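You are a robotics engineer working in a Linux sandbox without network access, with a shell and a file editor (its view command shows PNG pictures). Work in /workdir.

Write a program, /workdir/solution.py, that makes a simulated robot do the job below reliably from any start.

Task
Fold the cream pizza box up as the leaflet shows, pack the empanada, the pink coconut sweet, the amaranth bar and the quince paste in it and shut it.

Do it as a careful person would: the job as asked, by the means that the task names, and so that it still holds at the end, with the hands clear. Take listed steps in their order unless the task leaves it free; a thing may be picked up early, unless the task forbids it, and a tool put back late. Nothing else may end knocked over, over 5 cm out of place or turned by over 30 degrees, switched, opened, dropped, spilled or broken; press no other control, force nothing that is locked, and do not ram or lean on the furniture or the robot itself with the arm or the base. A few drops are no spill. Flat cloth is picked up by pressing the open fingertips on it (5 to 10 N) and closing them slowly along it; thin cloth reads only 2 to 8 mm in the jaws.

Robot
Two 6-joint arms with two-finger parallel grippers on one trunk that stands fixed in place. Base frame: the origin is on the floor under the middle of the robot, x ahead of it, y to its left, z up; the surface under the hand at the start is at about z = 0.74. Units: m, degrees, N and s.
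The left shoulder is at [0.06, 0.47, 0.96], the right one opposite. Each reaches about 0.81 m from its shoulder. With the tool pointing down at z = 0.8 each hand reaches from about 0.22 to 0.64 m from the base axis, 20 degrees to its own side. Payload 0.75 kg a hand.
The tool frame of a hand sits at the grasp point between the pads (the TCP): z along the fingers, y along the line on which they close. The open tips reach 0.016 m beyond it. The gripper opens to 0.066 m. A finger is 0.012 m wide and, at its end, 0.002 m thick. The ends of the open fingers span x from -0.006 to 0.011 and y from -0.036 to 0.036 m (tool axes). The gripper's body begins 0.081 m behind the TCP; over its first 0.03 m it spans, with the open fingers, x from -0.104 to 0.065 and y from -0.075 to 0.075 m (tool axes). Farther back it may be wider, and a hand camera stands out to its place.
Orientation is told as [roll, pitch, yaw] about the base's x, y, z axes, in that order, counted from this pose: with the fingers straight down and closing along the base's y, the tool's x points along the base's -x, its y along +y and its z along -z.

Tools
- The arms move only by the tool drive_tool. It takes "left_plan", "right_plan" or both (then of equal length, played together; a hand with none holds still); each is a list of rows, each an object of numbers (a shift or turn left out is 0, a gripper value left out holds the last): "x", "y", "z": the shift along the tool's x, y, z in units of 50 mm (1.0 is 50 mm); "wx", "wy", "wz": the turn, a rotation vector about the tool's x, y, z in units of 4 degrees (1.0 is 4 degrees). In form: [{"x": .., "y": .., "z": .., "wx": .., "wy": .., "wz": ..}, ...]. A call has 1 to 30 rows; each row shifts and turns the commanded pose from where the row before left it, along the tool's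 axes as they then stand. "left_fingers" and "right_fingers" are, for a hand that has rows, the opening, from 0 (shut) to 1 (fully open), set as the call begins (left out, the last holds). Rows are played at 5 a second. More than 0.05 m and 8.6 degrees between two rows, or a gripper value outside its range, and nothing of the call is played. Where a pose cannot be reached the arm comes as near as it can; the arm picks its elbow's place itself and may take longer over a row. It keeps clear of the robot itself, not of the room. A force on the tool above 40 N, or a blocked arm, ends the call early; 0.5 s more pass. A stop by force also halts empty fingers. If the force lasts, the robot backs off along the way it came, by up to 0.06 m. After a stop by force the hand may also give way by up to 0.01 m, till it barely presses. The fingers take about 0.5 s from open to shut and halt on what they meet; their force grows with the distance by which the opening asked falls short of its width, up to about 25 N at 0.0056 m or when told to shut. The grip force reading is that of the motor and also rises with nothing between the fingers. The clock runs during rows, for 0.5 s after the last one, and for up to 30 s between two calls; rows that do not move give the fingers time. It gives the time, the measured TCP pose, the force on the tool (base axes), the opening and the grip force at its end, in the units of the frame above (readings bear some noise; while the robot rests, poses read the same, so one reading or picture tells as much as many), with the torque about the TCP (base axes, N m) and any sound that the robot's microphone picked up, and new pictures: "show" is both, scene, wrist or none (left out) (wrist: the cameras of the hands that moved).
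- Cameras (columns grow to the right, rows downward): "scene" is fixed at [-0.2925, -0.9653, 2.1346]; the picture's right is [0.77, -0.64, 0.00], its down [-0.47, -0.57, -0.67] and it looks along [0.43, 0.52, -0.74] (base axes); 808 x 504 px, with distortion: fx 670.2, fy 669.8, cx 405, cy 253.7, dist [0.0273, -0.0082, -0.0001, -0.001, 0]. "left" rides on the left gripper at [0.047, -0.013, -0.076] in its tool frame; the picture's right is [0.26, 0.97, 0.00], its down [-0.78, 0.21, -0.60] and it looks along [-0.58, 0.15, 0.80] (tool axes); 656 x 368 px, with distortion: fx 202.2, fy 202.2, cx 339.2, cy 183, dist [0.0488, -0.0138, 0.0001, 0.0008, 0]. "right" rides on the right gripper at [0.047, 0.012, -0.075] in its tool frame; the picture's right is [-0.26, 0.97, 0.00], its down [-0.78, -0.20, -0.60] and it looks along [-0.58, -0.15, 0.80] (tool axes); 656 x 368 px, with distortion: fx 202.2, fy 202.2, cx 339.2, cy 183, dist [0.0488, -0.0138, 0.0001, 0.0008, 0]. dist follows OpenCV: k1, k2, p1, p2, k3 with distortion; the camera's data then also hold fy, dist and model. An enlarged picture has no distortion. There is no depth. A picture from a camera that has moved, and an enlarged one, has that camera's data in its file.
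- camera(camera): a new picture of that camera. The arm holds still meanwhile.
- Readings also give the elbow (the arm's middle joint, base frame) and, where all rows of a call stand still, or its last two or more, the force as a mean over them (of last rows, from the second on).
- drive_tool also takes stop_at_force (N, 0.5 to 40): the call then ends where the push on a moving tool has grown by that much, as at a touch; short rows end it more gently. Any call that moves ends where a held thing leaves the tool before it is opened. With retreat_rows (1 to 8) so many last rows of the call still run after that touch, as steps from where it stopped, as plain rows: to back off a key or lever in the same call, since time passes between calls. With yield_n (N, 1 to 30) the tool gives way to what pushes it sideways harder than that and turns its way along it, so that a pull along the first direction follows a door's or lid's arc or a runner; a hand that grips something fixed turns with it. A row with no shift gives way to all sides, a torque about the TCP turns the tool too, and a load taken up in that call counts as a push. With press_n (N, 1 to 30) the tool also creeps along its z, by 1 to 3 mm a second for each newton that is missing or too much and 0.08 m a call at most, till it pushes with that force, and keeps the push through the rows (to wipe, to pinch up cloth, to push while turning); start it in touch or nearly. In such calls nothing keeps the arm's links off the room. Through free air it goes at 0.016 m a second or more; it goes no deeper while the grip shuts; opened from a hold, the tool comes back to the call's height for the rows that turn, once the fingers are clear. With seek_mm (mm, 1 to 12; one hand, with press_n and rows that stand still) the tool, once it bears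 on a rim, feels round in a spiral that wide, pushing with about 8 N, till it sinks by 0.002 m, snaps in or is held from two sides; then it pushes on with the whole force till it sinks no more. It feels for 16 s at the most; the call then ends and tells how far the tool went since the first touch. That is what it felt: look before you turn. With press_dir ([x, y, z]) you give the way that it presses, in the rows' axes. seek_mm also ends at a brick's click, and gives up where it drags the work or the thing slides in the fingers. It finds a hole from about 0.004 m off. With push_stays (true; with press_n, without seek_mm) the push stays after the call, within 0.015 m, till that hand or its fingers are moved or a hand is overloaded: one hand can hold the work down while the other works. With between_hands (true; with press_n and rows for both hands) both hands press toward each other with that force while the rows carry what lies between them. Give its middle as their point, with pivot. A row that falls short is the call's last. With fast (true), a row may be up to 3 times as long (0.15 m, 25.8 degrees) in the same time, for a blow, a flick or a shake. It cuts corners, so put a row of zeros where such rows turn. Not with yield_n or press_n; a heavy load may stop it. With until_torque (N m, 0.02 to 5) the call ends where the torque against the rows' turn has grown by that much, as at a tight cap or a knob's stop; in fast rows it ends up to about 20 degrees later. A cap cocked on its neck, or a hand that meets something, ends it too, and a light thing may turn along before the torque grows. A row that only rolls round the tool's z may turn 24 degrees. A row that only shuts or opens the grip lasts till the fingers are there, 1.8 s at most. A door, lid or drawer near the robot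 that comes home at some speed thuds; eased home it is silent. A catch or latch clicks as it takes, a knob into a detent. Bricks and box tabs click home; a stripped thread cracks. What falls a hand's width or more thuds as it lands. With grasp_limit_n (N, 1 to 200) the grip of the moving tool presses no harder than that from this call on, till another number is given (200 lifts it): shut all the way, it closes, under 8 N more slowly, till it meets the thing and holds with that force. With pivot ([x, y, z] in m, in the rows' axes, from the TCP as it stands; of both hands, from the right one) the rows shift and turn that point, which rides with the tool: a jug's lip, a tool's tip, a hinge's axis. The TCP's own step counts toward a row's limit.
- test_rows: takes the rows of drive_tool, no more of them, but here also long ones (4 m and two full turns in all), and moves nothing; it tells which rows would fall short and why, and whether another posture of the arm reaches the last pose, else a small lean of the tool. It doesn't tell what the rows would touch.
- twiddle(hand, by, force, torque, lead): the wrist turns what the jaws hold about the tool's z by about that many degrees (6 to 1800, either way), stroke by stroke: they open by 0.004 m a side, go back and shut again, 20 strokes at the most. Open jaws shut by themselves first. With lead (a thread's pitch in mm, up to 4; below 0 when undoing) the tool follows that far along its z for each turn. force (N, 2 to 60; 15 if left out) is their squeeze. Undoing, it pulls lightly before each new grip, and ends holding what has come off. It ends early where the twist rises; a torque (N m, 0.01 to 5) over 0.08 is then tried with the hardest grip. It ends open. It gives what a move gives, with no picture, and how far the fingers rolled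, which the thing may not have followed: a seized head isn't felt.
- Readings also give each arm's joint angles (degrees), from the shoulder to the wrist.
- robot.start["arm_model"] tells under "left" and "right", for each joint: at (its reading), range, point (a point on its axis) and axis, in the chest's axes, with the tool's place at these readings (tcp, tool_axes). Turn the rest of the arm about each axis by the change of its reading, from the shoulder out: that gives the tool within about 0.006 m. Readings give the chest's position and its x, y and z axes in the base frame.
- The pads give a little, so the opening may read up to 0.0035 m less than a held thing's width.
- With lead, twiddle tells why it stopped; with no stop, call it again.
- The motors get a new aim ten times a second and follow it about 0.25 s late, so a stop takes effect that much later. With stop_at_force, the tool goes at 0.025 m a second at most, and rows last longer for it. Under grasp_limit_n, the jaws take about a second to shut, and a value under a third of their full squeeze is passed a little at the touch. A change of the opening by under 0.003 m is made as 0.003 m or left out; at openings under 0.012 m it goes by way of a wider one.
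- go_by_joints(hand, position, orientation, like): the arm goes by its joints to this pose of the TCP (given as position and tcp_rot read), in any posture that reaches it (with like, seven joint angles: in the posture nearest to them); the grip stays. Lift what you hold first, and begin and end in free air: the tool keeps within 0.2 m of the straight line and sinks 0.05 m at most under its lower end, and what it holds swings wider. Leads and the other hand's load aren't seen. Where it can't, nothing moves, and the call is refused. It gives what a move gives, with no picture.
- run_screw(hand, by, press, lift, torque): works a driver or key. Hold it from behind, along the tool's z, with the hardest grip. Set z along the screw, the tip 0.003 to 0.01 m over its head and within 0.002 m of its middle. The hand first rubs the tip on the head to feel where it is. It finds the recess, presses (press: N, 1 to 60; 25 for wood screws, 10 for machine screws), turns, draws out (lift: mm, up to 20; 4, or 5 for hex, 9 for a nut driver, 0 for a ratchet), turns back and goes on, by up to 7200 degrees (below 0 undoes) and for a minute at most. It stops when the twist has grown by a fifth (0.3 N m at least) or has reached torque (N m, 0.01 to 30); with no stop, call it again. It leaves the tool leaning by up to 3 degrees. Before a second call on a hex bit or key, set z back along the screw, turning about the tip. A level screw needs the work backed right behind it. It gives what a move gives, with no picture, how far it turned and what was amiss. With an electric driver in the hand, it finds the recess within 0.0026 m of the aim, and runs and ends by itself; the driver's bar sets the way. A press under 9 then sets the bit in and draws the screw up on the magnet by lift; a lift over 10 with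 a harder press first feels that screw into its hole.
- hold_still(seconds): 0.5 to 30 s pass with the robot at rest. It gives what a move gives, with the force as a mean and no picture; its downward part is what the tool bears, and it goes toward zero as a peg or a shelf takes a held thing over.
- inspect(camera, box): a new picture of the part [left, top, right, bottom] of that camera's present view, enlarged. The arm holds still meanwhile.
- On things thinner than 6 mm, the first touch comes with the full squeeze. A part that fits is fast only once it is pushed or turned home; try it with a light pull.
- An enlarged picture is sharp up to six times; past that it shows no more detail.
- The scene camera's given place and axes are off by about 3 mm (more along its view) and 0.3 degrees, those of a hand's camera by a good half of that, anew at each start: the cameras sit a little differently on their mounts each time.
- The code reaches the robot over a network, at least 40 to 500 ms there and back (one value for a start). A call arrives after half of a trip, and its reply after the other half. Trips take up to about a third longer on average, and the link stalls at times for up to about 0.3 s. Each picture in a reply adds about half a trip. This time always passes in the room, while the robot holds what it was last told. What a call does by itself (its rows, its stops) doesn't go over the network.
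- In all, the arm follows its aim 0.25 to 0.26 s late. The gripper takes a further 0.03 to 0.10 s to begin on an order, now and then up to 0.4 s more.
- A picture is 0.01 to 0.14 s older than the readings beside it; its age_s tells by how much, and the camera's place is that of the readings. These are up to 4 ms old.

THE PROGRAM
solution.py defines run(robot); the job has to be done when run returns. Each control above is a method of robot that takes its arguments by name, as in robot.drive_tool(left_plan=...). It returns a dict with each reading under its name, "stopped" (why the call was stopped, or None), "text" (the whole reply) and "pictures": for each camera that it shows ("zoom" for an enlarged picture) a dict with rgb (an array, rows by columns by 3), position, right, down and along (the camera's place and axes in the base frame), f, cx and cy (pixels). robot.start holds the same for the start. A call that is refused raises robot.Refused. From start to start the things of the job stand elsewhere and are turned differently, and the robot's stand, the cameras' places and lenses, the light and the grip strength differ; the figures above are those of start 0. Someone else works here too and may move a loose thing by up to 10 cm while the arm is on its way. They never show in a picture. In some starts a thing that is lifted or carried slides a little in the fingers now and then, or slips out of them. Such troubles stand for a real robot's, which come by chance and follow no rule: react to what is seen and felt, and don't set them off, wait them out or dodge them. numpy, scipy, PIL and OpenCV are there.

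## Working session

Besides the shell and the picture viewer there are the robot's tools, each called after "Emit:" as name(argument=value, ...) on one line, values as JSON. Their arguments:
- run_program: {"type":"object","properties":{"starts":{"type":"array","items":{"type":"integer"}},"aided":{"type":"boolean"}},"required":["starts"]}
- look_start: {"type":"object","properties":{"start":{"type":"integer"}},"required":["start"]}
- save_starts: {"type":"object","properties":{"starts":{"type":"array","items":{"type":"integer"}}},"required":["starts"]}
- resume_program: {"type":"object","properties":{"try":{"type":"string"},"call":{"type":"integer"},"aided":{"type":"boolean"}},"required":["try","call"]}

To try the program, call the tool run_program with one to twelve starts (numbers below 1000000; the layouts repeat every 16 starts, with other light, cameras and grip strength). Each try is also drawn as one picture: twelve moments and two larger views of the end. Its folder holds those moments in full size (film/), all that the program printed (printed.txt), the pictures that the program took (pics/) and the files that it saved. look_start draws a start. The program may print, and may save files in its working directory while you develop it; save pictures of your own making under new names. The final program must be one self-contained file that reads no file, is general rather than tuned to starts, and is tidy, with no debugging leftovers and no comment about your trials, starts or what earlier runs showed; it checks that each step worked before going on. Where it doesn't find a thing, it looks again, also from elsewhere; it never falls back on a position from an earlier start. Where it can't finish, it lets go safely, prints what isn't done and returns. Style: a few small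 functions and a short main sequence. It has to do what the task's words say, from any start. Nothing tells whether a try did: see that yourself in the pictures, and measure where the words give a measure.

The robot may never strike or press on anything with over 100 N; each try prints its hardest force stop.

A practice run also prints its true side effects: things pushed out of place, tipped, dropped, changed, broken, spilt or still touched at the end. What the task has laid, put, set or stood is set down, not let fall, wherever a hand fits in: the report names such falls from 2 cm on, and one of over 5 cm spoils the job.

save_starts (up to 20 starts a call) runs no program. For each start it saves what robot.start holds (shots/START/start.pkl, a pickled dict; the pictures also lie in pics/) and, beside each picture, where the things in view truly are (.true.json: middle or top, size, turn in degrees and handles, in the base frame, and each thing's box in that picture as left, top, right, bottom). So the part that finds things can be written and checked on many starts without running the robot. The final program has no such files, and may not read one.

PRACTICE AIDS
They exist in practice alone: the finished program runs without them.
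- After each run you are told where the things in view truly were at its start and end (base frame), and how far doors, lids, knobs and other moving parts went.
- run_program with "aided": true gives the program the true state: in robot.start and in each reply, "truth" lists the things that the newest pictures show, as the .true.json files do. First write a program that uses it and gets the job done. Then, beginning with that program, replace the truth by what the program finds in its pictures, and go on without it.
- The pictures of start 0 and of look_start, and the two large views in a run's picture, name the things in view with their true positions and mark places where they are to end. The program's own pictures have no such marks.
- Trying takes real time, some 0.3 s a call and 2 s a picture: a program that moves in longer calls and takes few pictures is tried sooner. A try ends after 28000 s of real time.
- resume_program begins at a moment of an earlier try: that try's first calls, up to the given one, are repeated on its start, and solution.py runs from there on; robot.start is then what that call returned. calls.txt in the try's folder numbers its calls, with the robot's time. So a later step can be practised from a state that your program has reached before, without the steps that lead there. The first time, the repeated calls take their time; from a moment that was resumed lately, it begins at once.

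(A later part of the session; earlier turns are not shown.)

```bash
cd /workdir && cat src/6_fold.py
```

```text
# ---------------------------------------------------------------- ways of bending card

PAD_SLOPE = 4.7
# The blank's centre of weight, and spots to drag it by: u, v, and the radius at which its friction then seems to act.
BALANCE = np.array([0, 75])
SPOTS = [(0, 190, 280), (0, 225, 280), (0, 318, 230)] + [
    (s * u, v, radius) for s in (-1, 1) for u, v, radius in ((106, -112, 180), (106, 108, 180), (98, 232, 220))]
# Rolling the front wall over: the hand's lean and opening, the outer tip's x and z, and the downward push.
ROLL = [(33, 45, 5, 36, 3), (18, 42, 7, 36, 6), (8, 37, 8, 33, 10), (2, 33, 8, 28, 12), (0, 28, 7, 23, 13),
        (0, 23, 5, 22, 10), (0, 20, 3.5, 22, 7), (0, 15, 3, 22, 5)]
LOCKED = {'front wall': 90, 'wall top': 88, 'inner wall': 92, 'left side': 89, 'right side': 89,
          'left front ear': 90, 'right front ear': 90}
SPRUNG = {'front wall': 48, 'wall top': 15, 'inner wall': 87, 'left side': 84, 'right side': 84,
          'left front ear': 78, 'right front ear': 78}


def crease(box, name, v=None):
    """Frame on the table under a panel's crease, with x pointing outward over the flat panel."""
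    _, point, out, _ = PANELS[name]
    return box.T @ pose([point[0], point[1] if v is None else v, 0], turn(Z, out))


def length(name):
    _, point, out, outline = PANELS[name]
    return 48.4 if name == 'inner wall' else ((np.array(outline) - point) @ cs(out)).max()


def face(r, angle):
    """The point (x, z) on the outer face of a raised panel, r from its crease."""
    return r * cs(angle) + 1.5 * cs(angle - 90) + [0, 1.5]


def finger(H, x, z, lean, side, half, pitch=0, y=0):
    """Tool pose with one fingertip at (x, y, z) of the crease frame H: the outer one if half, which is half
    the opening, is positive. The wrist leans outward; side is 1 for the tool's y to point outward."""
    R = turn(Y, lean) @ turn(X, pitch) @ turn(Z, -90 * side) @ DOWN
    return H @ pose(np.array([x, y, z]) - R @ (TIP + [0, side * half, 0]), R)


def sprung_back(angle):
    return 0.62 * (angle - 11)


def hold(arm, box, v, force, opening=60, lean=25, z=3):
    """Press both fingertips on the box's middle line."""
    at = lambda above: post(box.T, 0, v, z + above, 90 * arm.side, lean)
    approach(arm, box, lambda: at(10), 120, grip=opening, limit=200)
    arm.move([at(4), at(0)], step=3)
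    arm.move(at(0), push=-force * Z)


def dragged(T, spot, target):
    """Where the box comes to lie when a spot on it is dragged to a target."""
    lever = spot[:2] - BALANCE
    for point in np.linspace(apply(T, np.r_[spot[:2], 0]), target, 5)[1:]:
        step = apply(inv(T), point) - np.r_[spot[:2], 0]
        angle = np.degrees((lever[0] * step[1] - lever[1] * step[0]) / (lever @ lever + spot[2] ** 2))
        T = T @ pose(step) @ about(np.r_[spot[:2], 0], Z, angle)
    return T


def plan_drag(arm, box, place):
    """The spot and the target of the drag that does most to bring the box to a place, within the free part of the table."""
    def excess(T):
        x, y, _ = apply(T, rim).T
        return np.array([x[y < 350].max() - 585, -140 - y.min(), y.max() - 520, 350 - apply(T, np.r_[BALANCE, 0])[0]])

    def cost(drag):
        spot, start, target = drag
        ends, T = np.array([start, target]), dragged(box.T, spot, target)
        awkward = [np.linalg.norm((ends - arm.pivots[1])[:, :2], axis=1).max() - 590, np.abs(ends[:, 0] - 435).max() - 125,
                   *(excess(T) - allowed)]
        shift, angle = gap(T, place)
        return shift + 0.5 * angle ** 2 + 3 * angle + 0.03 * np.linalg.norm(target - start) + 20 * max(0, *awkward)

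    frames = box.frames()
    rim = np.array([apply(inv(box.T) @ frame, point) for frame, point in zip(frames[EDGES[0]], EDGES[1])])
    allowed, drags = np.max([excess(box.T), excess(place), np.zeros(4)], axis=0), []
    for spot in np.array(SPOTS + [(0, v * arm.side, 330) for v in (-35, 0, 25)]):
        start, end = (apply(T, np.r_[spot[:2], 0]) for T in (box.T, place))
        if frames[panel_at(spot)][2, 2] > 0.998:
            steps = [np.r_[far * cs(way), 0] for far in (15, 35, 70, 120) for way in range(0, 360, 30)]
            drags += [(spot, start, start + step) for step in steps + [end - start, (place - box.T)[:3, 3]]]
    spot, _, target = min(drags, key=cost)
    return spot, target


def bring(arm, box, place, play=(8, 4)):
    """Slide the box to a place under the shut fingertips, if it is not there."""
    at = lambda point, z: post(on_table(*point[:2]), 0, 0, z, 90 * arm.side, 25)
    for _ in range(14):
        if (gap(box.T, place) < play).all():
            return
        park(arm.other)
        spot, target = plan_drag(arm, box, place)
        approach(arm, box, lambda: at(apply(box.T, np.r_[spot[:2], 0]), 13), 120, grip=0, limit=200)
        start, aim = apply(box.T, np.r_[spot[:2], 0]), target
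        arm.move([at(start, 7), at(start, 3)], step=3)
        arm.move(at(start, 3), push=-18 * Z)
        offset = start - arm.T[:3, 3]
        for _ in range(2):
            arm.move(at(aim, 3), step=10, push=-18 * Z, rest=1)
            reached = np.r_[(arm.T[:3, 3] + offset)[:2], TABLE]
            aim = aim + np.clip(target - reached, -10, 10)
        box.T = dragged(box.T, spot, reached)
        arm.move(up(arm.T, 30))
        arm.move(up(arm.goal, 70), grip=66)
        inspect(arm, box)
    require((gap(box.T, place) < np.multiply(play, 2)).all(), 'the box does not slide to its working place')


def crimp(arm, box, name, again, side, v=None, most=40, pitch=0):
    """Give a low panel a bend with one hand: the inner finger holds the card down, the outer one brings it up.
    Where a flat panel has slipped from it before, the outer finger dips by another amount."""
    start, size = np.clip(box[name], 0, 50), length(name)
    double = name == 'inner wall'
    dip, limit = ((0.3, 1.3, -0.5)[again % 3], 12) if start < 4 else (0, 12 if double else 10)
    edge, roll = face(size, start), np.interp(start, [0, 6, 35, 55], [-2.4, -2, 0, 17])
    anchor = np.array([max(edge[0] - (61 - (edge[1] - 3) * cs(roll)[1]) / cs(roll)[0], -45), 3.0])
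    on_pad = max((edge - anchor) @ cs(roll + 90), 0)

    def jaws(angle):
        """The roll and the opening that keep the panel's edge at the same place on the pad."""
        d = face(size, angle) - anchor
        roll = bearing(d) - np.degrees(np.arcsin(on_pad / np.linalg.norm(d)))
        return roll, d @ cs(roll) - on_pad * np.tan(np.radians(PAD_SLOPE))

    def at(roll, opening, above=0):
        z = 3 + above + 2 * max(cs(roll)[1], 0) + 6 * abs(cs(pitch)[1])
        return finger(crease(box, name, v), anchor[0], z, dip - roll, side, -opening / 2, pitch)

    end = start
    while end < (80 if double or start > 4 else 36) and jaws(end + 2)[0] < most:
        end += 2
    push, squeeze = -(22 if start < 15 else 19) * Z, np.interp(on_pad, [4, 15], [14, 6])
    approach(arm, box, lambda: at(roll, 66, edge[1] + 10), 100, grip=66, limit=limit)
    arm.move([at(roll, 66, 10), at(roll, 66, 4), at(roll, 66)], step=6)
    arm.move(at(roll, 66), push=push)
    for angle in np.linspace(start, end, int(np.ceil((end - start) / 18)) + 1):
        roll, opening = jaws(angle)
        arm.move(at(roll, opening - 2), rate=4, push=push, grip=opening - squeeze, rest=5 * (angle == start))
    caught, rest = arm.grip > 2, max(sprung_back(end), start)
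    if end > 40:
        arm.move(arm.goal, push=0.8 * push, rest=8)
    for angle in np.linspace(end, rest + 6, int(np.ceil((end - rest) / 26)) + 1)[1:]:
        roll, opening = jaws(angle)
        arm.move(at(roll, opening - 1), rate=4, push=-8 * Z, grip=opening - 1)
    arm.move(at(roll, opening, 4), grip=opening + 3, rest=1)
    opening = min(opening + 10, 66)
    free = at(roll, opening, 5) @ pose([0, 0, -on_pad - 12])
    arm.move([at(roll, opening, 5), free, up(free, 30)], step=12, grip=opening)
    box.expect(name, max(rest - 10 * double, start) if caught else start, 7)
    arm.move(pose((80 if double else -80) * crease(box, name)[:3, 0]) @ up(arm.goal, max(TABLE + 100 - arm.goal[2, 3], 0)))
    inspect(arm, box, 100)


def sweep(arm, box, name, side, end, seconds, v=None, lean=15, pitch=0):
    """Bring a raised panel over with the pad of the outer finger, while the other hand holds the box."""
    def tip(angle):
        return face(length(name), angle) - np.interp(angle, [12, 25, 50], [9, 12, 8]) * cs(max(angle, 90 - lean - PAD_SLOPE))

    at = lambda p: finger(crease(box, name, v), *p, lean, side, 22.5, pitch)
    first = lambda: np.maximum(tip(box[name]), [-99, 2.5])
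    reached = lambda: bearing(np.maximum(apply(inv(crease(box, name, v)), arm.tip(side))[::2] - [0, 1.5], [-99, 0])) + 2
    approach(arm, box, lambda: at(first() + [9, 25]), grip=45)
    arm.move([at(first() + [8, 1]), at(first())], step=6)
    angles = np.arange(min(box[name] + 5, end - 15, 125), min(end - 14, 126), 5)
    arm.move([at(tip(angle)) for angle in angles], step=10)
    aim = angles[-1]
    for child, (parent, *_) in PANELS.items():
        if parent == name:
            box.expect(child, -8, 5, 5)
    for _ in range(6):
        box.expect(name, reached(), 6)
        look(arm, box)
        if reached() > end - 2:
            break
        aim = min(aim + 0.7 * (end - reached()), end + 25)
        arm.move(at(tip(aim)), step=3)
    arm.wait(seconds)
    back = 0.55 * end - 5
    arm.move([at(tip(angle)) for angle in np.linspace(aim, back, 8)[1:]] + [at(tip(back) + [6, 25])], step=10)
    box.expect(name, sprung_back(end) + 3, 8)
    inspect(arm, box)


def turn_ear(arm, box, wall, end, r):
    """Sweep an ear inward with the tip of the outer finger, low down so that its side wall stays upright.
    The left hand does the back ears and the right hand the front ones."""
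    su, sv = (-1 if wall == 'left' else 1), arm.side
    side, ear = f'{wall} side', f'{wall} {"back" if sv > 0 else "front"} ear'

    def at(angle, out=0, z=7):
        c, s = cs(angle)
        return post(box.T, su * (62.5 - r * s + 2 * c + out), sv * (89.2 + r * c + 2 * s), z, sv * 90, 20)

    splay = lambda: (r + 12) * max(-cs(box[ear])[1], 0)
    out = lambda: 47 * cs(box[side])[0] + splay() + 9
    approach(arm, box, lambda: at(0, out(), 60), grip=40)
    arm.move([at(0, out(), 25), at(0, 8 + splay())], step=12)
    arm.move([at(angle) for angle in np.linspace(0, end, 19)], step=10)
    arm.wait(4)
    arm.move([at(angle) for angle in np.linspace(end, 60, 6)[1:]] + [at(55, 0, 65)], step=12)
    box.expect(ear, 70, 12)
    box.expect(side, doubt=4)
    arm.move(post(box.T, -su * 5, sv * 90, 90, sv * 90, 20))
    inspect(arm, box)


def nudge(arm, box, wall):
    """Push a side wall in until its ears stand on the floor of the box."""
    at = lambda out, z: post(box.T, (-1 if wall == 'left' else 1) * (63 + out), -52, z, -90, 20)
    approach(arm, box, lambda: at(22, 65), 90, grip=40)
    arm.move([at(22, 38), at(-7, 38)], step=8, rest=2)
    arm.move([at(16, 38), at(16, 70)], step=12)
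    box.expect(f'{wall} side', doubt=4)


def pinch_ear(arm, box, wall, end):
    """Straddle a side wall and squeeze its back ear against it."""
    su, ear = (-1 if wall == 'left' else 1), f'{wall} back ear'

    def at(angle, opening=46, back=0, z=8):
        c, s = cs(angle)
        return post(box.T, su * (81.5 - 36 * s + 1.5 * c + opening / 2), 89.2 + 36 * c + 1.5 * s + back, z, 90, 20)

    approach(arm, box, lambda: at(box[ear], 46, 22, 62), 100, grip=46, limit=8)
    arm.move([at(box[ear], 46, 14, 30), at(box[ear], 46, 9)], step=12)
    arm.move([at(angle) for angle in np.linspace(box[ear], 115, 7)], step=10)
    for angle in (128, 142, end):
        opening = 1.5 + cs(angle) @ [-1.5, 36]
        arm.move(at(angle, opening), step=4, grip=opening - 2, rest=1)
    arm.wait(4)
    arm.move([at(angle) for angle in np.linspace(end - 15, 75, 6)] + [at(75, 46, 10, 65)], step=12, grip=46)
    box.expect(ear, sprung_back(end), 9)
    inspect(arm, box, 100)


def curl_front(arm, box):
    """Give the front wall a first bend, then curl the inner wall back over it."""
    def tip(angle):
        wall = np.interp(angle, [30, 70, 105, 130], [16, 26, 26, 14])
        top = wall + np.interp(angle, [25, 60], [2, 11])
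        edge = 49.1 * cs(wall) + 6.8 * cs(top) + face(48.4, top + angle)
        return edge - 15 * cs(max(top + angle, 78 - PAD_SLOPE))

    at = lambda p, lean=12: finger(crease(box, 'front wall'), *p, lean, -1, 20)
    approach(arm, box, lambda: at((114, 30), 33), grip=40, limit=200)
    start = box['inner wall']
    arm.move([at((110, 2.5), 33), at((66, 2.5), 33)], step=8)
    arm.move([at(face(66, angle), 33) for angle in range(8, 41, 8)], step=8, rest=5)
    arm.move([at(face(68, 14), 33), at(tip(start) + [4, -3])], step=8)
    arm.move([at(tip(angle)) for angle in np.arange(start + 5, 151, 5)], step=8)
    arm.wait(15)
    arm.move([at(tip(angle)) for angle in np.linspace(150, 90, 6)[1:]] + [at((75, 55)), at((85, 75))], step=10)
    box.expect('front wall', 11, 5)
    box.expect('wall top', 0, 2)
    box.expect('inner wall', 85, 12)
    inspect(arm, box, 120)


def roll_front(arm, box):
    """Raise the front wall, then pinch the inner wall down behind the ears. The hand keeps its hold."""
    def tip(angle):
        return face(56, angle) - np.interp(angle, [12, 25, 50, 80], [7, 12, 12, 13]) * cs(max(angle, 55))

    H = lambda: crease(box, 'front wall')
    at = lambda p, lean, y=52, opening=66: finger(H(), *p, lean, -1, opening / 2, 0, y)
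    first = lambda: np.maximum(tip(box['front wall']), [0, 2])
    approach(arm, box, lambda: at(first() + [36, 40], 30, 0), 120, grip=66, limit=12)
    inward = -H()[:3, 0]
    arm.move([at(first() + [16, 0], 30, 0), at(first(), 30, 0)], step=6)
    arm.move([at(tip(angle), 30, 0) for angle in np.linspace(box['front wall'], 84, 18)[1:]], step=8, push=0.7 * inward)
    arm.wait(10)
    arm.move([at(tip(65), 30, 0), at(face(43, 42), 40, 0), at(face(43, 42), 40), at(face(34, 42), 42)], step=8)
    arm.move([at(face(34, angle), 42) for angle in (55, 68, 78, 85)], step=6, push=inward)
    for lean, opening in ((39, 59), (36, 52)):
        arm.move(at((5, 36), lean, opening=opening), step=4, grip=opening - 1)
    for rows, out in ((ROLL, 0), (ROLL[2:], 3), (ROLL[2:], 5)):
        lag = np.zeros(2)
        for lean, opening, x, z, force in rows:
            spot = np.array([x + out * (opening > 25), z])
            arm.move(at(spot + lag, lean, opening=opening), step=4, rate=3, grip=opening - 1, limit=200, push=-force * Z, rest=1)
            lag = np.clip(lag + 0.5 * (spot - apply(inv(H()), arm.tip(-1))[::2]), [-6, -9], 6)
        arm.move(at((1.5 + lag[0] / 2, 18), 0, opening=8), grip=0, push=-6 * Z, rest=6)
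        if arm.width < 12:
            break
    require(arm.width < 12, 'the inner wall does not come down')
    arm.move(at((1.5 + lag[0] / 2, 14), -4, opening=8), grip=0, limit=12, push=-10 * Z, rest=3)
    for name, angle in LOCKED.items():
        box.expect(name, angle, 2)
    box.expect('wall top', 58, 5)
    box.expect('inner wall', 121, 5)


def press_front(left, right, box):
    """Press on the wall top until the tabs click into their slots, while the right hand pinches the wall."""
    at = lambda z, u=-66, v=-82: post(box.T, u, v, z, 155, 34, 55)
    left.move(up(left.goal, 70))
    approach(left, box, lambda: at(75, -70, 20), 90, grip=0, limit=200)
    left.move(at(62), step=15)
    left.move(at(53), step=4)
    with suppress(Mishap):
        for force, helping, limit in ((12, 14, 10), (22, 0, 0), (28, 0, 0), (33, 20, 16), (35, 25, 20), (38, 0, 0), (43, 0, 0)):
            if not clicked(left):
                left.move(at(50), push=-force * Z, rest=2)
            if helping and not clicked(left):
                right.move(right.goal, grip=0, limit=limit, push=-helping * Z, rest=2)
    if clicked(left):
        left.move(at(50), push=-25 * Z)
        level_front(right, box)
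    left.move(at(51), push=-8 * Z)
    left.move([at(58), at(64, -70, -40), at(80, -70, 20)], step=12)
    require(clicked(left), 'the tabs of the inner wall are not in their slots')


def level_front(arm, box):
    """Let go of the front wall and press its top down level."""
    top = pose(2.3 * box.T[:3, 1]) @ up(arm.T, TABLE + 53 - apply(arm.T, TIP)[2])
    arm.move(arm.T, rest=1)
    arm.move(arm.goal, grip=30, limit=200, rest=2)
    arm.move(up(top, 12))
    arm.move(up(top, 12), grip=0, rest=2)
    arm.move(top, step=4)
    for force in (14, 21, 26, 12):
        arm.move(up(top, -1), push=-force * Z, rest=2)
    arm.move([up(top, 12), pose(-15 * box.T[:3, 1]) @ up(top, 25)], step=12)


def clicked(arm):
    return 'click' in arm.heard + arm.other.heard


def on_lid(wall, lid, r, out=1.5):
    """The point (v, z) that is r along the lid from its crease and out from its outer face."""
    return [86.7, 1.5] + 48.9 * cs(wall) + r * cs(wall + lid) + out * cs(wall + lid - 90)


def lift_lid(arm, box, end=62):
    """Pinch the lid's flap and lift it until the back wall keeps a bend."""
    def at(wall, r=15, out=1):
        angle = wall + box['flap'] + np.interp(wall, [0, end], [2, -4])
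        return finger(box.T @ pose(R=turn(Z, 90)), *(on_lid(wall, 0, 163.4 + out, 0) + r * cs(angle)), 90 - angle, 1, 0)

    start = max(box['back wall'], 0)
    approach(arm, box, lambda: at(start, 55, 0), grip=36, limit=200)
    arm.move(at(start, 15, 0), step=12)
    arm.move(at(start, 15, 0), grip=0, rest=3)
    arm.move([at(wall) for wall in np.arange(start + 2, end + 1, 2)], step=15)
    arm.wait(5)
    arm.move([at(wall) for wall in np.linspace(end, 26, 8)[1:]], step=15)
    arm.move(at(26), grip=40, rest=1)
    arm.move(at(26, 65))
    box.expect('back wall', 21, 4)
    box.expect('lid', 1, 2)
    box.expect('flap', doubt=3)
    inspect(arm, box)


def behind_lid(box, u, wall, lid=0, r=None):
    """Tool pose with the shut fingers on the outside of the lid."""
    lean = np.interp(wall, [50, 90], [43, 35])
    r = r or np.interp(wall + lid, [60, 90, 120], [141, 110, 80])
    v, z = on_lid(wall, lid, r, 1.5 + (163.4 - r) * np.tan(np.radians(max(104 - lean - wall, 0))))
    return post(box.T, u, v + 6 * cs(lean)[0], z - 12 * cs(lean)[1], 90, lean)


def raise_lid(arm, box, u):
    """Reach under the half-raised lid and stand it and the back wall up."""
    start = lambda: box['back wall'] + 0.7 * box['lid'] + 4
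    away = lambda v, z: pose(box.T[:3, :3] @ [0, v, z]) @ behind_lid(box, u, start() - 3)
    approach(arm, box, lambda: away(60, 20), 210, grip=0, limit=200)
    arm.move([away(40, 0), away(0, 0)], step=12)
    arm.move([behind_lid(box, u, wall) for wall in np.arange(start(), 91, 2)], step=15)


def prop_lid(arm, box):
    """Bend the back wall so far that the lid stays half open."""
    raise_lid(arm, box, 0)
    arm.move([behind_lid(box, 0, 90, lid, 110) for lid in range(3, 22, 3)], step=15)
    arm.wait(15)
    path = [behind_lid(box, 0, wall) for wall in range(90, 47, -6)]
    arm.move(path + [pose(40 * box.T[:3, 1]) @ path[-1]], step=15)
    box.expect('back wall', 43, 5)
    box.expect('lid', 6, 4)
    inspect(arm, box, 210)


def swing_lid(left, right, box):
    """Bring the lid over until its flap hangs above the front wall."""
    hold(right, box, -82, 15, lean=38, z=50)
    raise_lid(left, box, 20)
    left.move([behind_lid(box, 20, 90, lid) for lid in range(3, 64, 3)], step=15)
    right.move([right.T @ pose([0, 0, -20]), pose(-60 * box.T[:3, 1]) @ right.T @ pose([0, 0, -30])])
    left.move([behind_lid(box, 20, 90, lid) for lid in (66, 69)], step=15)
    box.expect('back wall', 90, 1.5)
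    box.expect('lid', 66, 3)


def tuck_lid(left, right, box):
    """Straddle the lid's front corner, squeeze the flap in behind the front wall and press the lid home."""
    def corner(lid, fold, above=0, opening=None, shift=(0, 0)):
        """The pose and the opening with one tip on the lid and the other on the face of the flap."""
        top = on_lid(90, lid, 128.4, 1.5 + above)
        d = top - (on_lid(90, lid, 163.4, 0) + 27 * cs(90 + lid + fold) + 1.5 * cs(lid + fold))
        opening = opening or np.linalg.norm(d)
        v, z = top + shift
        return finger(box.T @ pose(R=turn(Z, -90)), -v, z + 1, bearing(d), -1, -opening / 2), opening

    behind = lambda v, z: post(box.T, 0, v + 5.4, z, 90, 25)
    on_box = lambda T, point: apply(inv(box.T) @ T, point)[1:]
    approach(right, box, lambda: corner(68, box['flap'] + 28, 14, 66)[0], 180, grip=66, limit=200)
    flap, shift = box['flap'], np.zeros(2)
    right.move(corner(72, flap + 20, 0, 66)[0], step=5)
    left.move([up(left.goal, 20), behind(110, 75), behind(102, 22)], grip=60)
    left.move(behind(87.5, 22), step=4)
    right.move(corner(72, flap - 12, 0, 66)[0], step=5)
    for fold in [*np.linspace(flap, 108, 6), 108, 108]:
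        T, opening = corner(72, fold, shift=shift)
        right.move(T, step=4, grip=opening, rest=1)
        slid = max(on_box(left.T, TIP + 6 * X)[0] - 88.2, 0)
        miss = on_box(corner(72, fold)[0], TIP) + [slid, 0] - on_box(right.T, TIP)
        shift = np.clip(shift + [0.7, 0.4] * miss, [-25, -5], [25, 5])
    right.move(corner(79, 103, shift=shift)[0], step=4, rest=1)
    right.move(corner(79, 72, 0, 52, shift * [0.5, 1])[0], step=4, grip=52)
    right.move(corner(80, 72, 0, 66, shift * [0, 1])[0], step=4, grip=66)
    right.move(corner(91, 62, 0, 66)[0], step=4, push=-6 * Z, rest=2)
    left.move([behind(105, 22), behind(120, 120)])
```

```bash
cd /workdir && cat src/7_food.py src/8_main.py; cat tmp/v2.py
```

```text
# ---------------------------------------------------------------- the food

def oblong(length, width):
    return np.array([(1, 1), (-1, 1), (-1, -1), (1, -1)]) * [length / 2, width / 2]


def arc(radii, span, y=0):
    return np.array([cs(angle) * radii + [0, y] for angle in range(0, span + 1, 15)])


# A tint is (red - green, green - blue) / red. Where the quince paste mirrors a lamp it is as pink as the sweet,
# and only its dark rim tells them apart.
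TINTS = {'brown': [(0.19, 0.32), (0.28, 0.3), (0.33, 0.34)], 'yellow': [(0.11, 0.22), (0.16, 0.245)],
         'red': [(0.2, -0.11), (0.28, -0.15), (0.3, -0.06), (0.38, -0.04), (0.46, -0.02), (0.54, 0.02), (0.66, 0.07)],
         'wood and card': [(0.14, 0.17), (0.18, 0.19), (0.24, 0.19), (0.04, 0.05), (0.1, 0.1)]}
# Plain is the score of a plain sighting. The place is in the box; the hand's lean keeps it within reach.
Food = namedtuple('Food', 'name top symmetry colour dark plain place lean')
FOODS = [Food('empanada', arc([39.5, 37], 180, -18.5), 360, 'brown', None, 0.45, (-31, 35), 18),
         Food('amaranth bar', oblong(70, 36), 180, 'yellow', None, 0.25, (32, 38), 18),
         Food('pink coconut sweet', arc([23, 23], 345), 1, 'red', False, 0.55, (-27, -36), 8),
         Food('quince paste', oblong(50, 36), 180, 'red', True, 0.6, (32, -35), 8)]
BOARD = 9
# Postures for looking over the table and into the box, as arguments of post().
OVER_TABLE = [(350, -290, 210, 180, 10, 0), (470, -290, 190, 180, 10, 0), (400, -200, 170, -90, 18, 90),
              (340, -260, 200, -60, 8, -40)]
OVER_BOX = [(0, -45, 130, -90, 0, 90), (35, -35, 90, -90, 8, 90), (-30, 0, 110, -90, 18, 90)]


def likeness(view, food, ground):
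    """For points of a 2 mm grid, the chance that the picture shows this food there."""
    pixels = view.project(ground)
    seen = view.sample(view.clear, pixels) * (apply(inv(view.T), ground)[..., 2] > 25) * (ground[..., 0] > 250)
    red, green, blue = cv2.split(view.sample(cv2.GaussianBlur(view.rgb, (0, 0), 1), pixels))
    tint = np.stack([red - green, green - blue], -1) / (red[..., None] + 2)
    near = {colour: np.exp(-np.min([((tint - own) ** 2).sum(-1) for own in tints], axis=0) / 0.0015)
            for colour, tints in TINTS.items()}
    chance = seen * near[food.colour] / (sum(near.values()) + 1e-4)
    if food.dark is not None:
        chance *= (cv2.blur(chance * (tint[..., 0] > 0.47), (25, 25)) > 0.02) == food.dark
    return chance.astype(np.float32)


def spot(view, food, near, reach):
    """How plainly the food is seen within reach of a point and on its level, and the pose of its underside."""
    steps = np.arange(-reach - 50, reach + 51, 2.0)
    table = likeness(view, food, np.stack([*np.meshgrid(steps, steps), np.full((len(steps),) * 2, 14)], -1) + near)
    fits = []
    for yaw in range(0, food.symmetry, 4):
        corners = np.round(8 * food.top @ turn(Z, yaw)[:2, :2].T + 400).astype(np.int32)
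        shape = cv2.fillConvexPoly(np.zeros((51, 51), np.uint8), corners, 1, shift=4)
        around = cv2.dilate(shape, np.ones((13, 13))) - shape
        template = shape / shape.sum() - 1.5 * around / around.sum()
        _, best, _, cell = cv2.minMaxLoc(cv2.matchTemplate(table, template.astype(np.float32), cv2.TM_CCORR))
        fits.append((best, 2 * cell[0] - reach, 2 * cell[1] - reach, yaw))
    best, x, y, yaw = max(fits)
    return best, pose(near + [x, y, 0], turn(Z, yaw))


def locate(view, food, near, reach):
    """The food's pose, if it is fairly well seen just where it was expected or plainly seen within reach of that."""
    score, T = spot(view, food, near, 24)
    if score > 0.6 * food.plain and np.linalg.norm(T[:3, 3] - near) < 12:
        return T
    score, T = spot(view, food, near, reach)
    return T if score > food.plain else None


def grasp(food, T, ahead):
    """Tool pose that takes the food across its width, with the camera looking roughly along a bearing."""
    turns = 90 if food.symmetry == 1 else 180
    look = turns * round((ahead - heading(T)) / turns)
    return post(T, 0, 0, 4.5, look + 180, food.lean, look)


def hover(arm, box, food):
    """Find the food and stop above it, where it is seen to lie still; give its pose, or None."""
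    for lookout in 2 * ([post(on_table(0, 0), *each) for each in OVER_TABLE] + [post(box.T, *each) for each in OVER_BOX]):
        arm.travel(lookout, 130, grip=66)
        T, ahead = locate(arm.view(), food, np.array([450, -210, TABLE + BOARD]), 280), 30
        if T is not None and gap(T, box.T)[0] < 165:
            ahead = heading(box.T) + 90
        for _ in range(3):
            if T is None:
                break
            goal = grasp(food, T, ahead)
            arm.travel(up(goal, 55), 90)
            T, ahead = locate(arm.view(), food, T[:3, 3], 120), heading(-goal)
            if T is not None and gap(grasp(food, T, ahead), goal)[0] < 15:
                return T
    return None


def holding(arm):
    return 12 < arm.width < 58


def take(arm, food, T, margin):
    """Feel with the open fingers for the level that the food lies on and take it gently; give the pose
    in which it was taken, or None if something is under a fingertip."""
    goal = grasp(food, T, heading(-arm.goal))
    arm.move([up(goal, 35), up(goal, 18)], step=8, grip=np.ptp(food.top[:, 1]) + margin, rest=1)
    for height in range(14, -11, -4):
        before = arm.T[2, 3]
        arm.move(up(goal, height), rest=1)
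        if arm.T[2, 3] > max(before - 1.5, arm.goal[2, 3] + 2):
            break
    if arm.T[2, 3] > goal[2, 3] + 2:
        return arm.move(up(goal, 55), step=8)
    if arm.T[2, 3] < goal[2, 3] - 7:
        goal = up(goal @ pose([-4, 0, 0]), -7.5)
    arm.move(goal, rest=1)
    arm.move(goal, grip=0, limit=4, rest=7)
    arm.move(up(goal, 30), step=8)
    return goal


def set_down(arm, T):
    """Lower the hand, let go and draw back; tell whether it held something till then."""
    arm.move(up(T, 10), step=10)
    arm.move(T, step=3, rest=1)
    held = holding(arm)
    arm.move(T, grip=arm.width + 8, rest=3)
    arm.move([T @ pose([0, 0, -30]), up(T @ pose([0, 0, -30]), 45)], step=10)
    return held


def seat(box, food, z=3, v=None):
    return box.T @ pose([food.place[0], food.place[1] if v is None else v, z], turn(Z, 90))


def put(arm, box, food):
    """Carry the food low, lift it only to pass the front wall, see how it sits in the fingers and set it down."""
    at = lambda z, v=None: grasp(food, seat(box, food, z, v), heading(box.T) + 90)
    inside = food.top[:, 0].max() - 59
    if confirm(arm, box) and apply(inv(box.T), arm.T[:3, 3])[1] < -140:
        path = [at(39, -145), at(67, -140)]
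    else:
        path = [up(arm.goal, at(67)[2, 3] - arm.goal[2, 3])]
    if holding(arm):
        arm.move(path + [at(67, inside), at(47, inside)], step=18)
    if holding(arm):
        require(confirm(arm, box), 'the box is not where it was')
        above = seat(box, food, 47, inside)[:3, 3]
        seen = locate(arm.view(), food, above, 24)
        slip = np.zeros(3) if seen is None else (seen[:3, 3] - above - (arm.T - at(47, inside))[:3, 3]) * [1, 1, 0]
        shift = pose(-unit(slip) * max(np.linalg.norm(slip) - 7, 0))
        arm.move(shift @ at(47), step=18)
        if holding(arm) and set_down(arm, shift @ at(3)):
            box.contents.add(food.name)


def well_placed(box, food, T):
    """Whether food with this pose lies in the box, clear of the wings, the flap and the places of the food to come."""
    outline = lambda each, T: apply(inv(box.T) @ T, np.insert(each.top, 2, 0, axis=1))[:, :2].astype(np.float32)
    to_come = [each for each in FOODS if each.name not in box.contents | {food.name}]
    overlaps = [cv2.intersectConvexConvex(outline(food, T), outline(each, seat(box, each)))[0] for each in to_come]
    u, v = outline(food, T).T
    return np.abs(u).max() < 72 and -70 < v.min() and v.max() < 88 and sum(overlaps) < 30


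def packed(view, box, food):
    T = locate(view, food, seat(box, food)[:3, 3], 110)
    return T is not None and well_placed(box, food, T)


def missing(arm, box, foods):
    """Which of these foods are not seen to be packed from any of several places."""
    for stance in OVER_BOX:
        if foods:
            arm.travel(post(box.T, *stance), grip=66)
            require(confirm(arm, box), 'the box is not where it was')
            view = arm.view()
            foods = [food for food in foods if not packed(view, box, food)]
    return foods


def carry(arm, box, food, taken):
    """Put the food into the box, or else back where it was taken."""
    box.contents.discard(food.name)
    try:
        put(arm, box, food)
    except Mishap:
        if holding(arm):
            arm.travel(up(taken, 30), 90)
            set_down(arm, taken)
        raise


def pack_one(arm, box, food):
    """Move the food until it has been set down in the box and is seen to lie well there, or is seen nowhere else.
    Food that has slipped into the box is taken up again, if the fingers fit round it."""
    for failures, (margin, lean) in enumerate(zip((24, 24, 24, 14, 10, 10), food.lean - np.array([0, 0, 8, 8, 12, 0]))):
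        food = food._replace(lean=lean)
        T = hover(arm, box, food)
        if T is None:
            return require(food.name in box.contents, f'the {food.name} cannot be found')
        if well_placed(box, food, T) and (food.name in box.contents or failures > 4):
            return box.contents.add(food.name)
        taken = take(arm, food, T, margin)
        if taken is not None:
            carry(arm, box, food, taken)
            if food.name in box.contents and (packed(arm.view(), box, food) or not missing(arm, box, [food])):
                return
    raise Mishap(f'the {food.name} is not in the box')

# ---------------------------------------------------------------- the steps

SIDES_PLACE, FRONT_PLACE, ROLL_PLACE, LID_PLACE = on_table(400, 125), on_table(385, 45), on_table(385, 20), on_table(395, -45)


def bend(box, name, least, action, tries=3):
    """Work on a panel until it is seen to stand at the least angle; action is told how often it has failed."""
    for failures in range(tries):
        if box[name] >= least:
            return
        box.working = [name]
        action(failures)
    require(box[name] >= least, f'the {name} does not stay folded')


def calibrate_left(left, right, box):
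    park(right)
    calibrate(left, box, 30, 4)
    bring(left, box, SIDES_PLACE, (25, 8))
    calibrate(left, box, 30)


def calibrate_right(left, right, box):
    bring(left, box, SIDES_PLACE)
    park(left)
    calibrate(right, box, 0.7)
    right.calibrated, before = False, box.copy()
    require(look(left, box) and gap(box.T, before.T)[0] < 6, 'the blank has been moved')
    right.calibrated = True
    box.adopt(before)


def fold_sides(left, right, box):
    bring(left, box, SIDES_PLACE)
    park(right)
    bend(box, 'right side', 8, lambda again: crimp(left, box, 'right side', again, 1, 55))
    bend(box, 'left side', 8, lambda again: crimp(left, box, 'left side', again, -1, 30))
    bring(left, box, SIDES_PLACE, (13, 4))
    left.travel(post(box.T, -20, 130, 100, 90, 10, -90))
    hold(right, box, -65, 22)
    bend(box, 'left side', 74, lambda again: sweep(left, box, 'left side', -1, 139 + 4 * again, 25, 58, 8, 8))
    bend(box, 'right side', 74, lambda again: sweep(left, box, 'right side', 1, 139 + 4 * again, 25, 60, 15, -17))
    for wall in ('left', 'right'):
        bend(box, f'{wall} back ear', 50, lambda _: turn_ear(left, box, wall, 135, 38))


def fold_front_ears(left, right, box):
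    bring(left, box, FRONT_PLACE)
    hold(left, box, 42, 15)
    for wall in ('left', 'right'):
        box.expect(f'{wall} back ear', 68, 6)
    bend(box, 'inner wall', 22, lambda again: crimp(right, box, 'inner wall', again, -1, most=36, pitch=14), 6)
    for wall in ('left', 'right'):
        bend(box, f'{wall} front ear', 68, lambda again: turn_ear(right, box, wall, 135 + 5 * again, 42))
        nudge(right, box, wall)
    hold(left, box, 42, 24, 24)
    bend(box, 'inner wall', 68, lambda _: curl_front(right, box))


def fold_front(left, right, box):
    if clicked(left):
        return
    bring(left, box, ROLL_PLACE)
    hold(left, box, 42, 24, 24)
    try:
        roll_front(right, box)
        press_front(left, right, box)
    finally:
        for name, angle in (LOCKED if clicked(left) else SPRUNG).items():
            box.expect(name, angle, *((0.7, 0) if clicked(left) else (6, 2)))


def fold_back_ears(left, right, box):
    bring(left, box, ROLL_PLACE, (20, 6))
    left.travel(post(box.T, -40, 160, 100, 90, 20), 90)
    hold(right, box, -8, 20, lean=32)
    for wall in ('left', 'right'):
        bend(box, f'{wall} back ear', 82, lambda again: pinch_ear(left, box, wall, 150 + 5 * again))


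def fold_lid_panels(left, right, box):
    bring(left, box, LID_PLACE)
    park(right)
    bend(box, 'right wing', 8, lambda again: crimp(left, box, 'right wing', again, 1, 240))
    bend(box, 'flap', 8, lambda again: crimp(left, box, 'flap', again, 1))
    bend(box, 'left wing', 8, lambda again: crimp(left, box, 'left wing', again, -1, 240))
    bring(left, box, LID_PLACE, (13, 4))
    left.travel(post(box.T, 0, 300, 100, 90, 10))
    hold(right, box, 146, 27, 66, 33)
    bend(box, 'left wing', 89, lambda again: sweep(left, box, 'left wing', 1, 155 + 5 * again, 5, 248, 8, 4))
    bend(box, 'right wing', 89, lambda again: sweep(left, box, 'right wing', -1, 149 + 5 * again, 5, 245, 15, -15))
    bend(box, 'flap', 48, lambda again: sweep(left, box, 'flap', 1, 104 + 5 * again, 10))
    left.travel(post(box.T, 0, 300, 100, 90, 10))


def open_lid(left, right, box):
    if box['back wall'] < 5:
        bring(left, box, LID_PLACE, (18, 6))
        left.travel(post(box.T, 0, 300, 100, 90, 10))
    hold(right, box, 10, 15, lean=28)
    bend(box, 'back wall', 14, lambda _: lift_lid(left, box))
    bend(box, 'back wall', 35, lambda _: prop_lid(left, box))
    inspect(right, box)


def pack(left, right, box):
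    park(left)
    right.travel(post(box.T, 0, -70, 150, -90, 18, 90), grip=66)
    inspect(right, box)
    if not box.contents:
        bring(right, box, LID_PLACE, (30, 10))
    for food in FOODS:
        if food.name not in box.contents:
            pack_one(right, box, food)
    for food in missing(right, box, FOODS):
        pack_one(right, box, food)


def shut(left, right, box):
    box.working = ['back wall', 'lid']
    if box['back wall'] + box['lid'] < 150:
        swing_lid(left, right, box)
        tuck_lid(left, right, box)
    else:
        hold(right, box, -45, 8, z=52)
    right.move(up(right.T, 120), step=12)
    for name, angle in (('back wall', 88), ('lid', 92), ('flap', 86)):
        box.expect(name, angle, 4)
    right.wait(10)
    inspect(right, box)
    require(box['back wall'] > 82 and box['back wall'] + box['lid'] > 175, 'the lid does not stay shut')


STEPS = [(calibrate_left, 'bringing the blank within reach'), (calibrate_right, 'calibrating both arms'),
         (fold_sides, 'the side walls and back ears'), (fold_front_ears, 'the front ears'), (fold_front, 'the front wall'),
         (fold_back_ears, 'squaring the back ears'), (fold_lid_panels, 'the wings and the flap'), (open_lid, 'the back wall'),
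         (pack, 'packing'), (shut, 'shutting the lid')]


def withdraw(left, right):
    """Let go, draw both hands back along their fingers and park them."""
    for arm in (left, right):
        with suppress(Mishap):
            arm.move(arm.T, grip=arm.width + 20, limit=200, rest=2)
            arm.move(arm.T @ pose([0, 0, -50]), step=10)
    for arm in (left, right):
        with suppress(Mishap):
            park(arm)


def attempt(step, left, right, box):
    """Do a step; after a mishap let go, look afresh and try again."""
    for failures in range(4):
        try:
            if failures and step is not calibrate_left:
                find(left, box)
            step(left, right, box)
            return True
        except (Mishap, np.linalg.LinAlgError) as mishap:
            print(f'{step.__name__}: {mishap}')
            withdraw(left, right)
    return False


def run(robot):
    left, right = Arm(robot, 'left'), Arm(robot, 'right')
    left.other, right.other = right, left
    box = Box(on_table(430, 100))
    for done, (step, _) in enumerate(STEPS):
        if not attempt(step, left, right, box):
            return print('Not done: ' + '; '.join(words for _, words in STEPS[done:]))
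    withdraw(left, right)
    print('The box is folded, packed and shut.')


import os
GL={'wood and card':float(os.environ.get('W',1.12))}
def likeness(view, food, ground):
    pixels = view.project(ground)
    seen = view.sample(view.clear, pixels) * (apply(inv(view.T), ground)[..., 2] > 25) * (ground[..., 0] > 250)
    colour = view.sample(cv2.GaussianBlur(view.rgb, (0, 0), 1), pixels)
    clipped = view.sample(cv2.GaussianBlur(view.raw, (0, 0), 1), pixels) > 247
    light = cv2.blur(seen * colour[..., 0], (45, 45)) / (cv2.blur(seen, (45, 45)) + 0.01)
    def misfit(own, most):
        shade = np.array([1, 1 - own[0], 1 - sum(own)])
        level = np.minimum((colour / shade).max(-1), most * light)
        red, green, blue = np.moveaxis(np.maximum(colour, clipped * level[..., None] * shade), -1, 0)
        return ((np.stack([red - green, green - blue], -1) / (red[..., None] + 2) - own) ** 2).sum(-1)
    near = {name: np.exp(-np.min([misfit(own, GL.get(name, float(os.environ.get('F',1.5)))) for own in tints], axis=0) / 0.0015) for name, tints in TINTS.items()}
    chance = seen * near[food.colour] / (sum(near.values()) + 1e-4)
    if food.dark is not None:
        chance *= (cv2.blur(chance * (colour[..., 1] < 0.53 * colour[..., 0]), (25, 25)) > 0.02) == food.dark
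    return chance.astype(np.float32)
```

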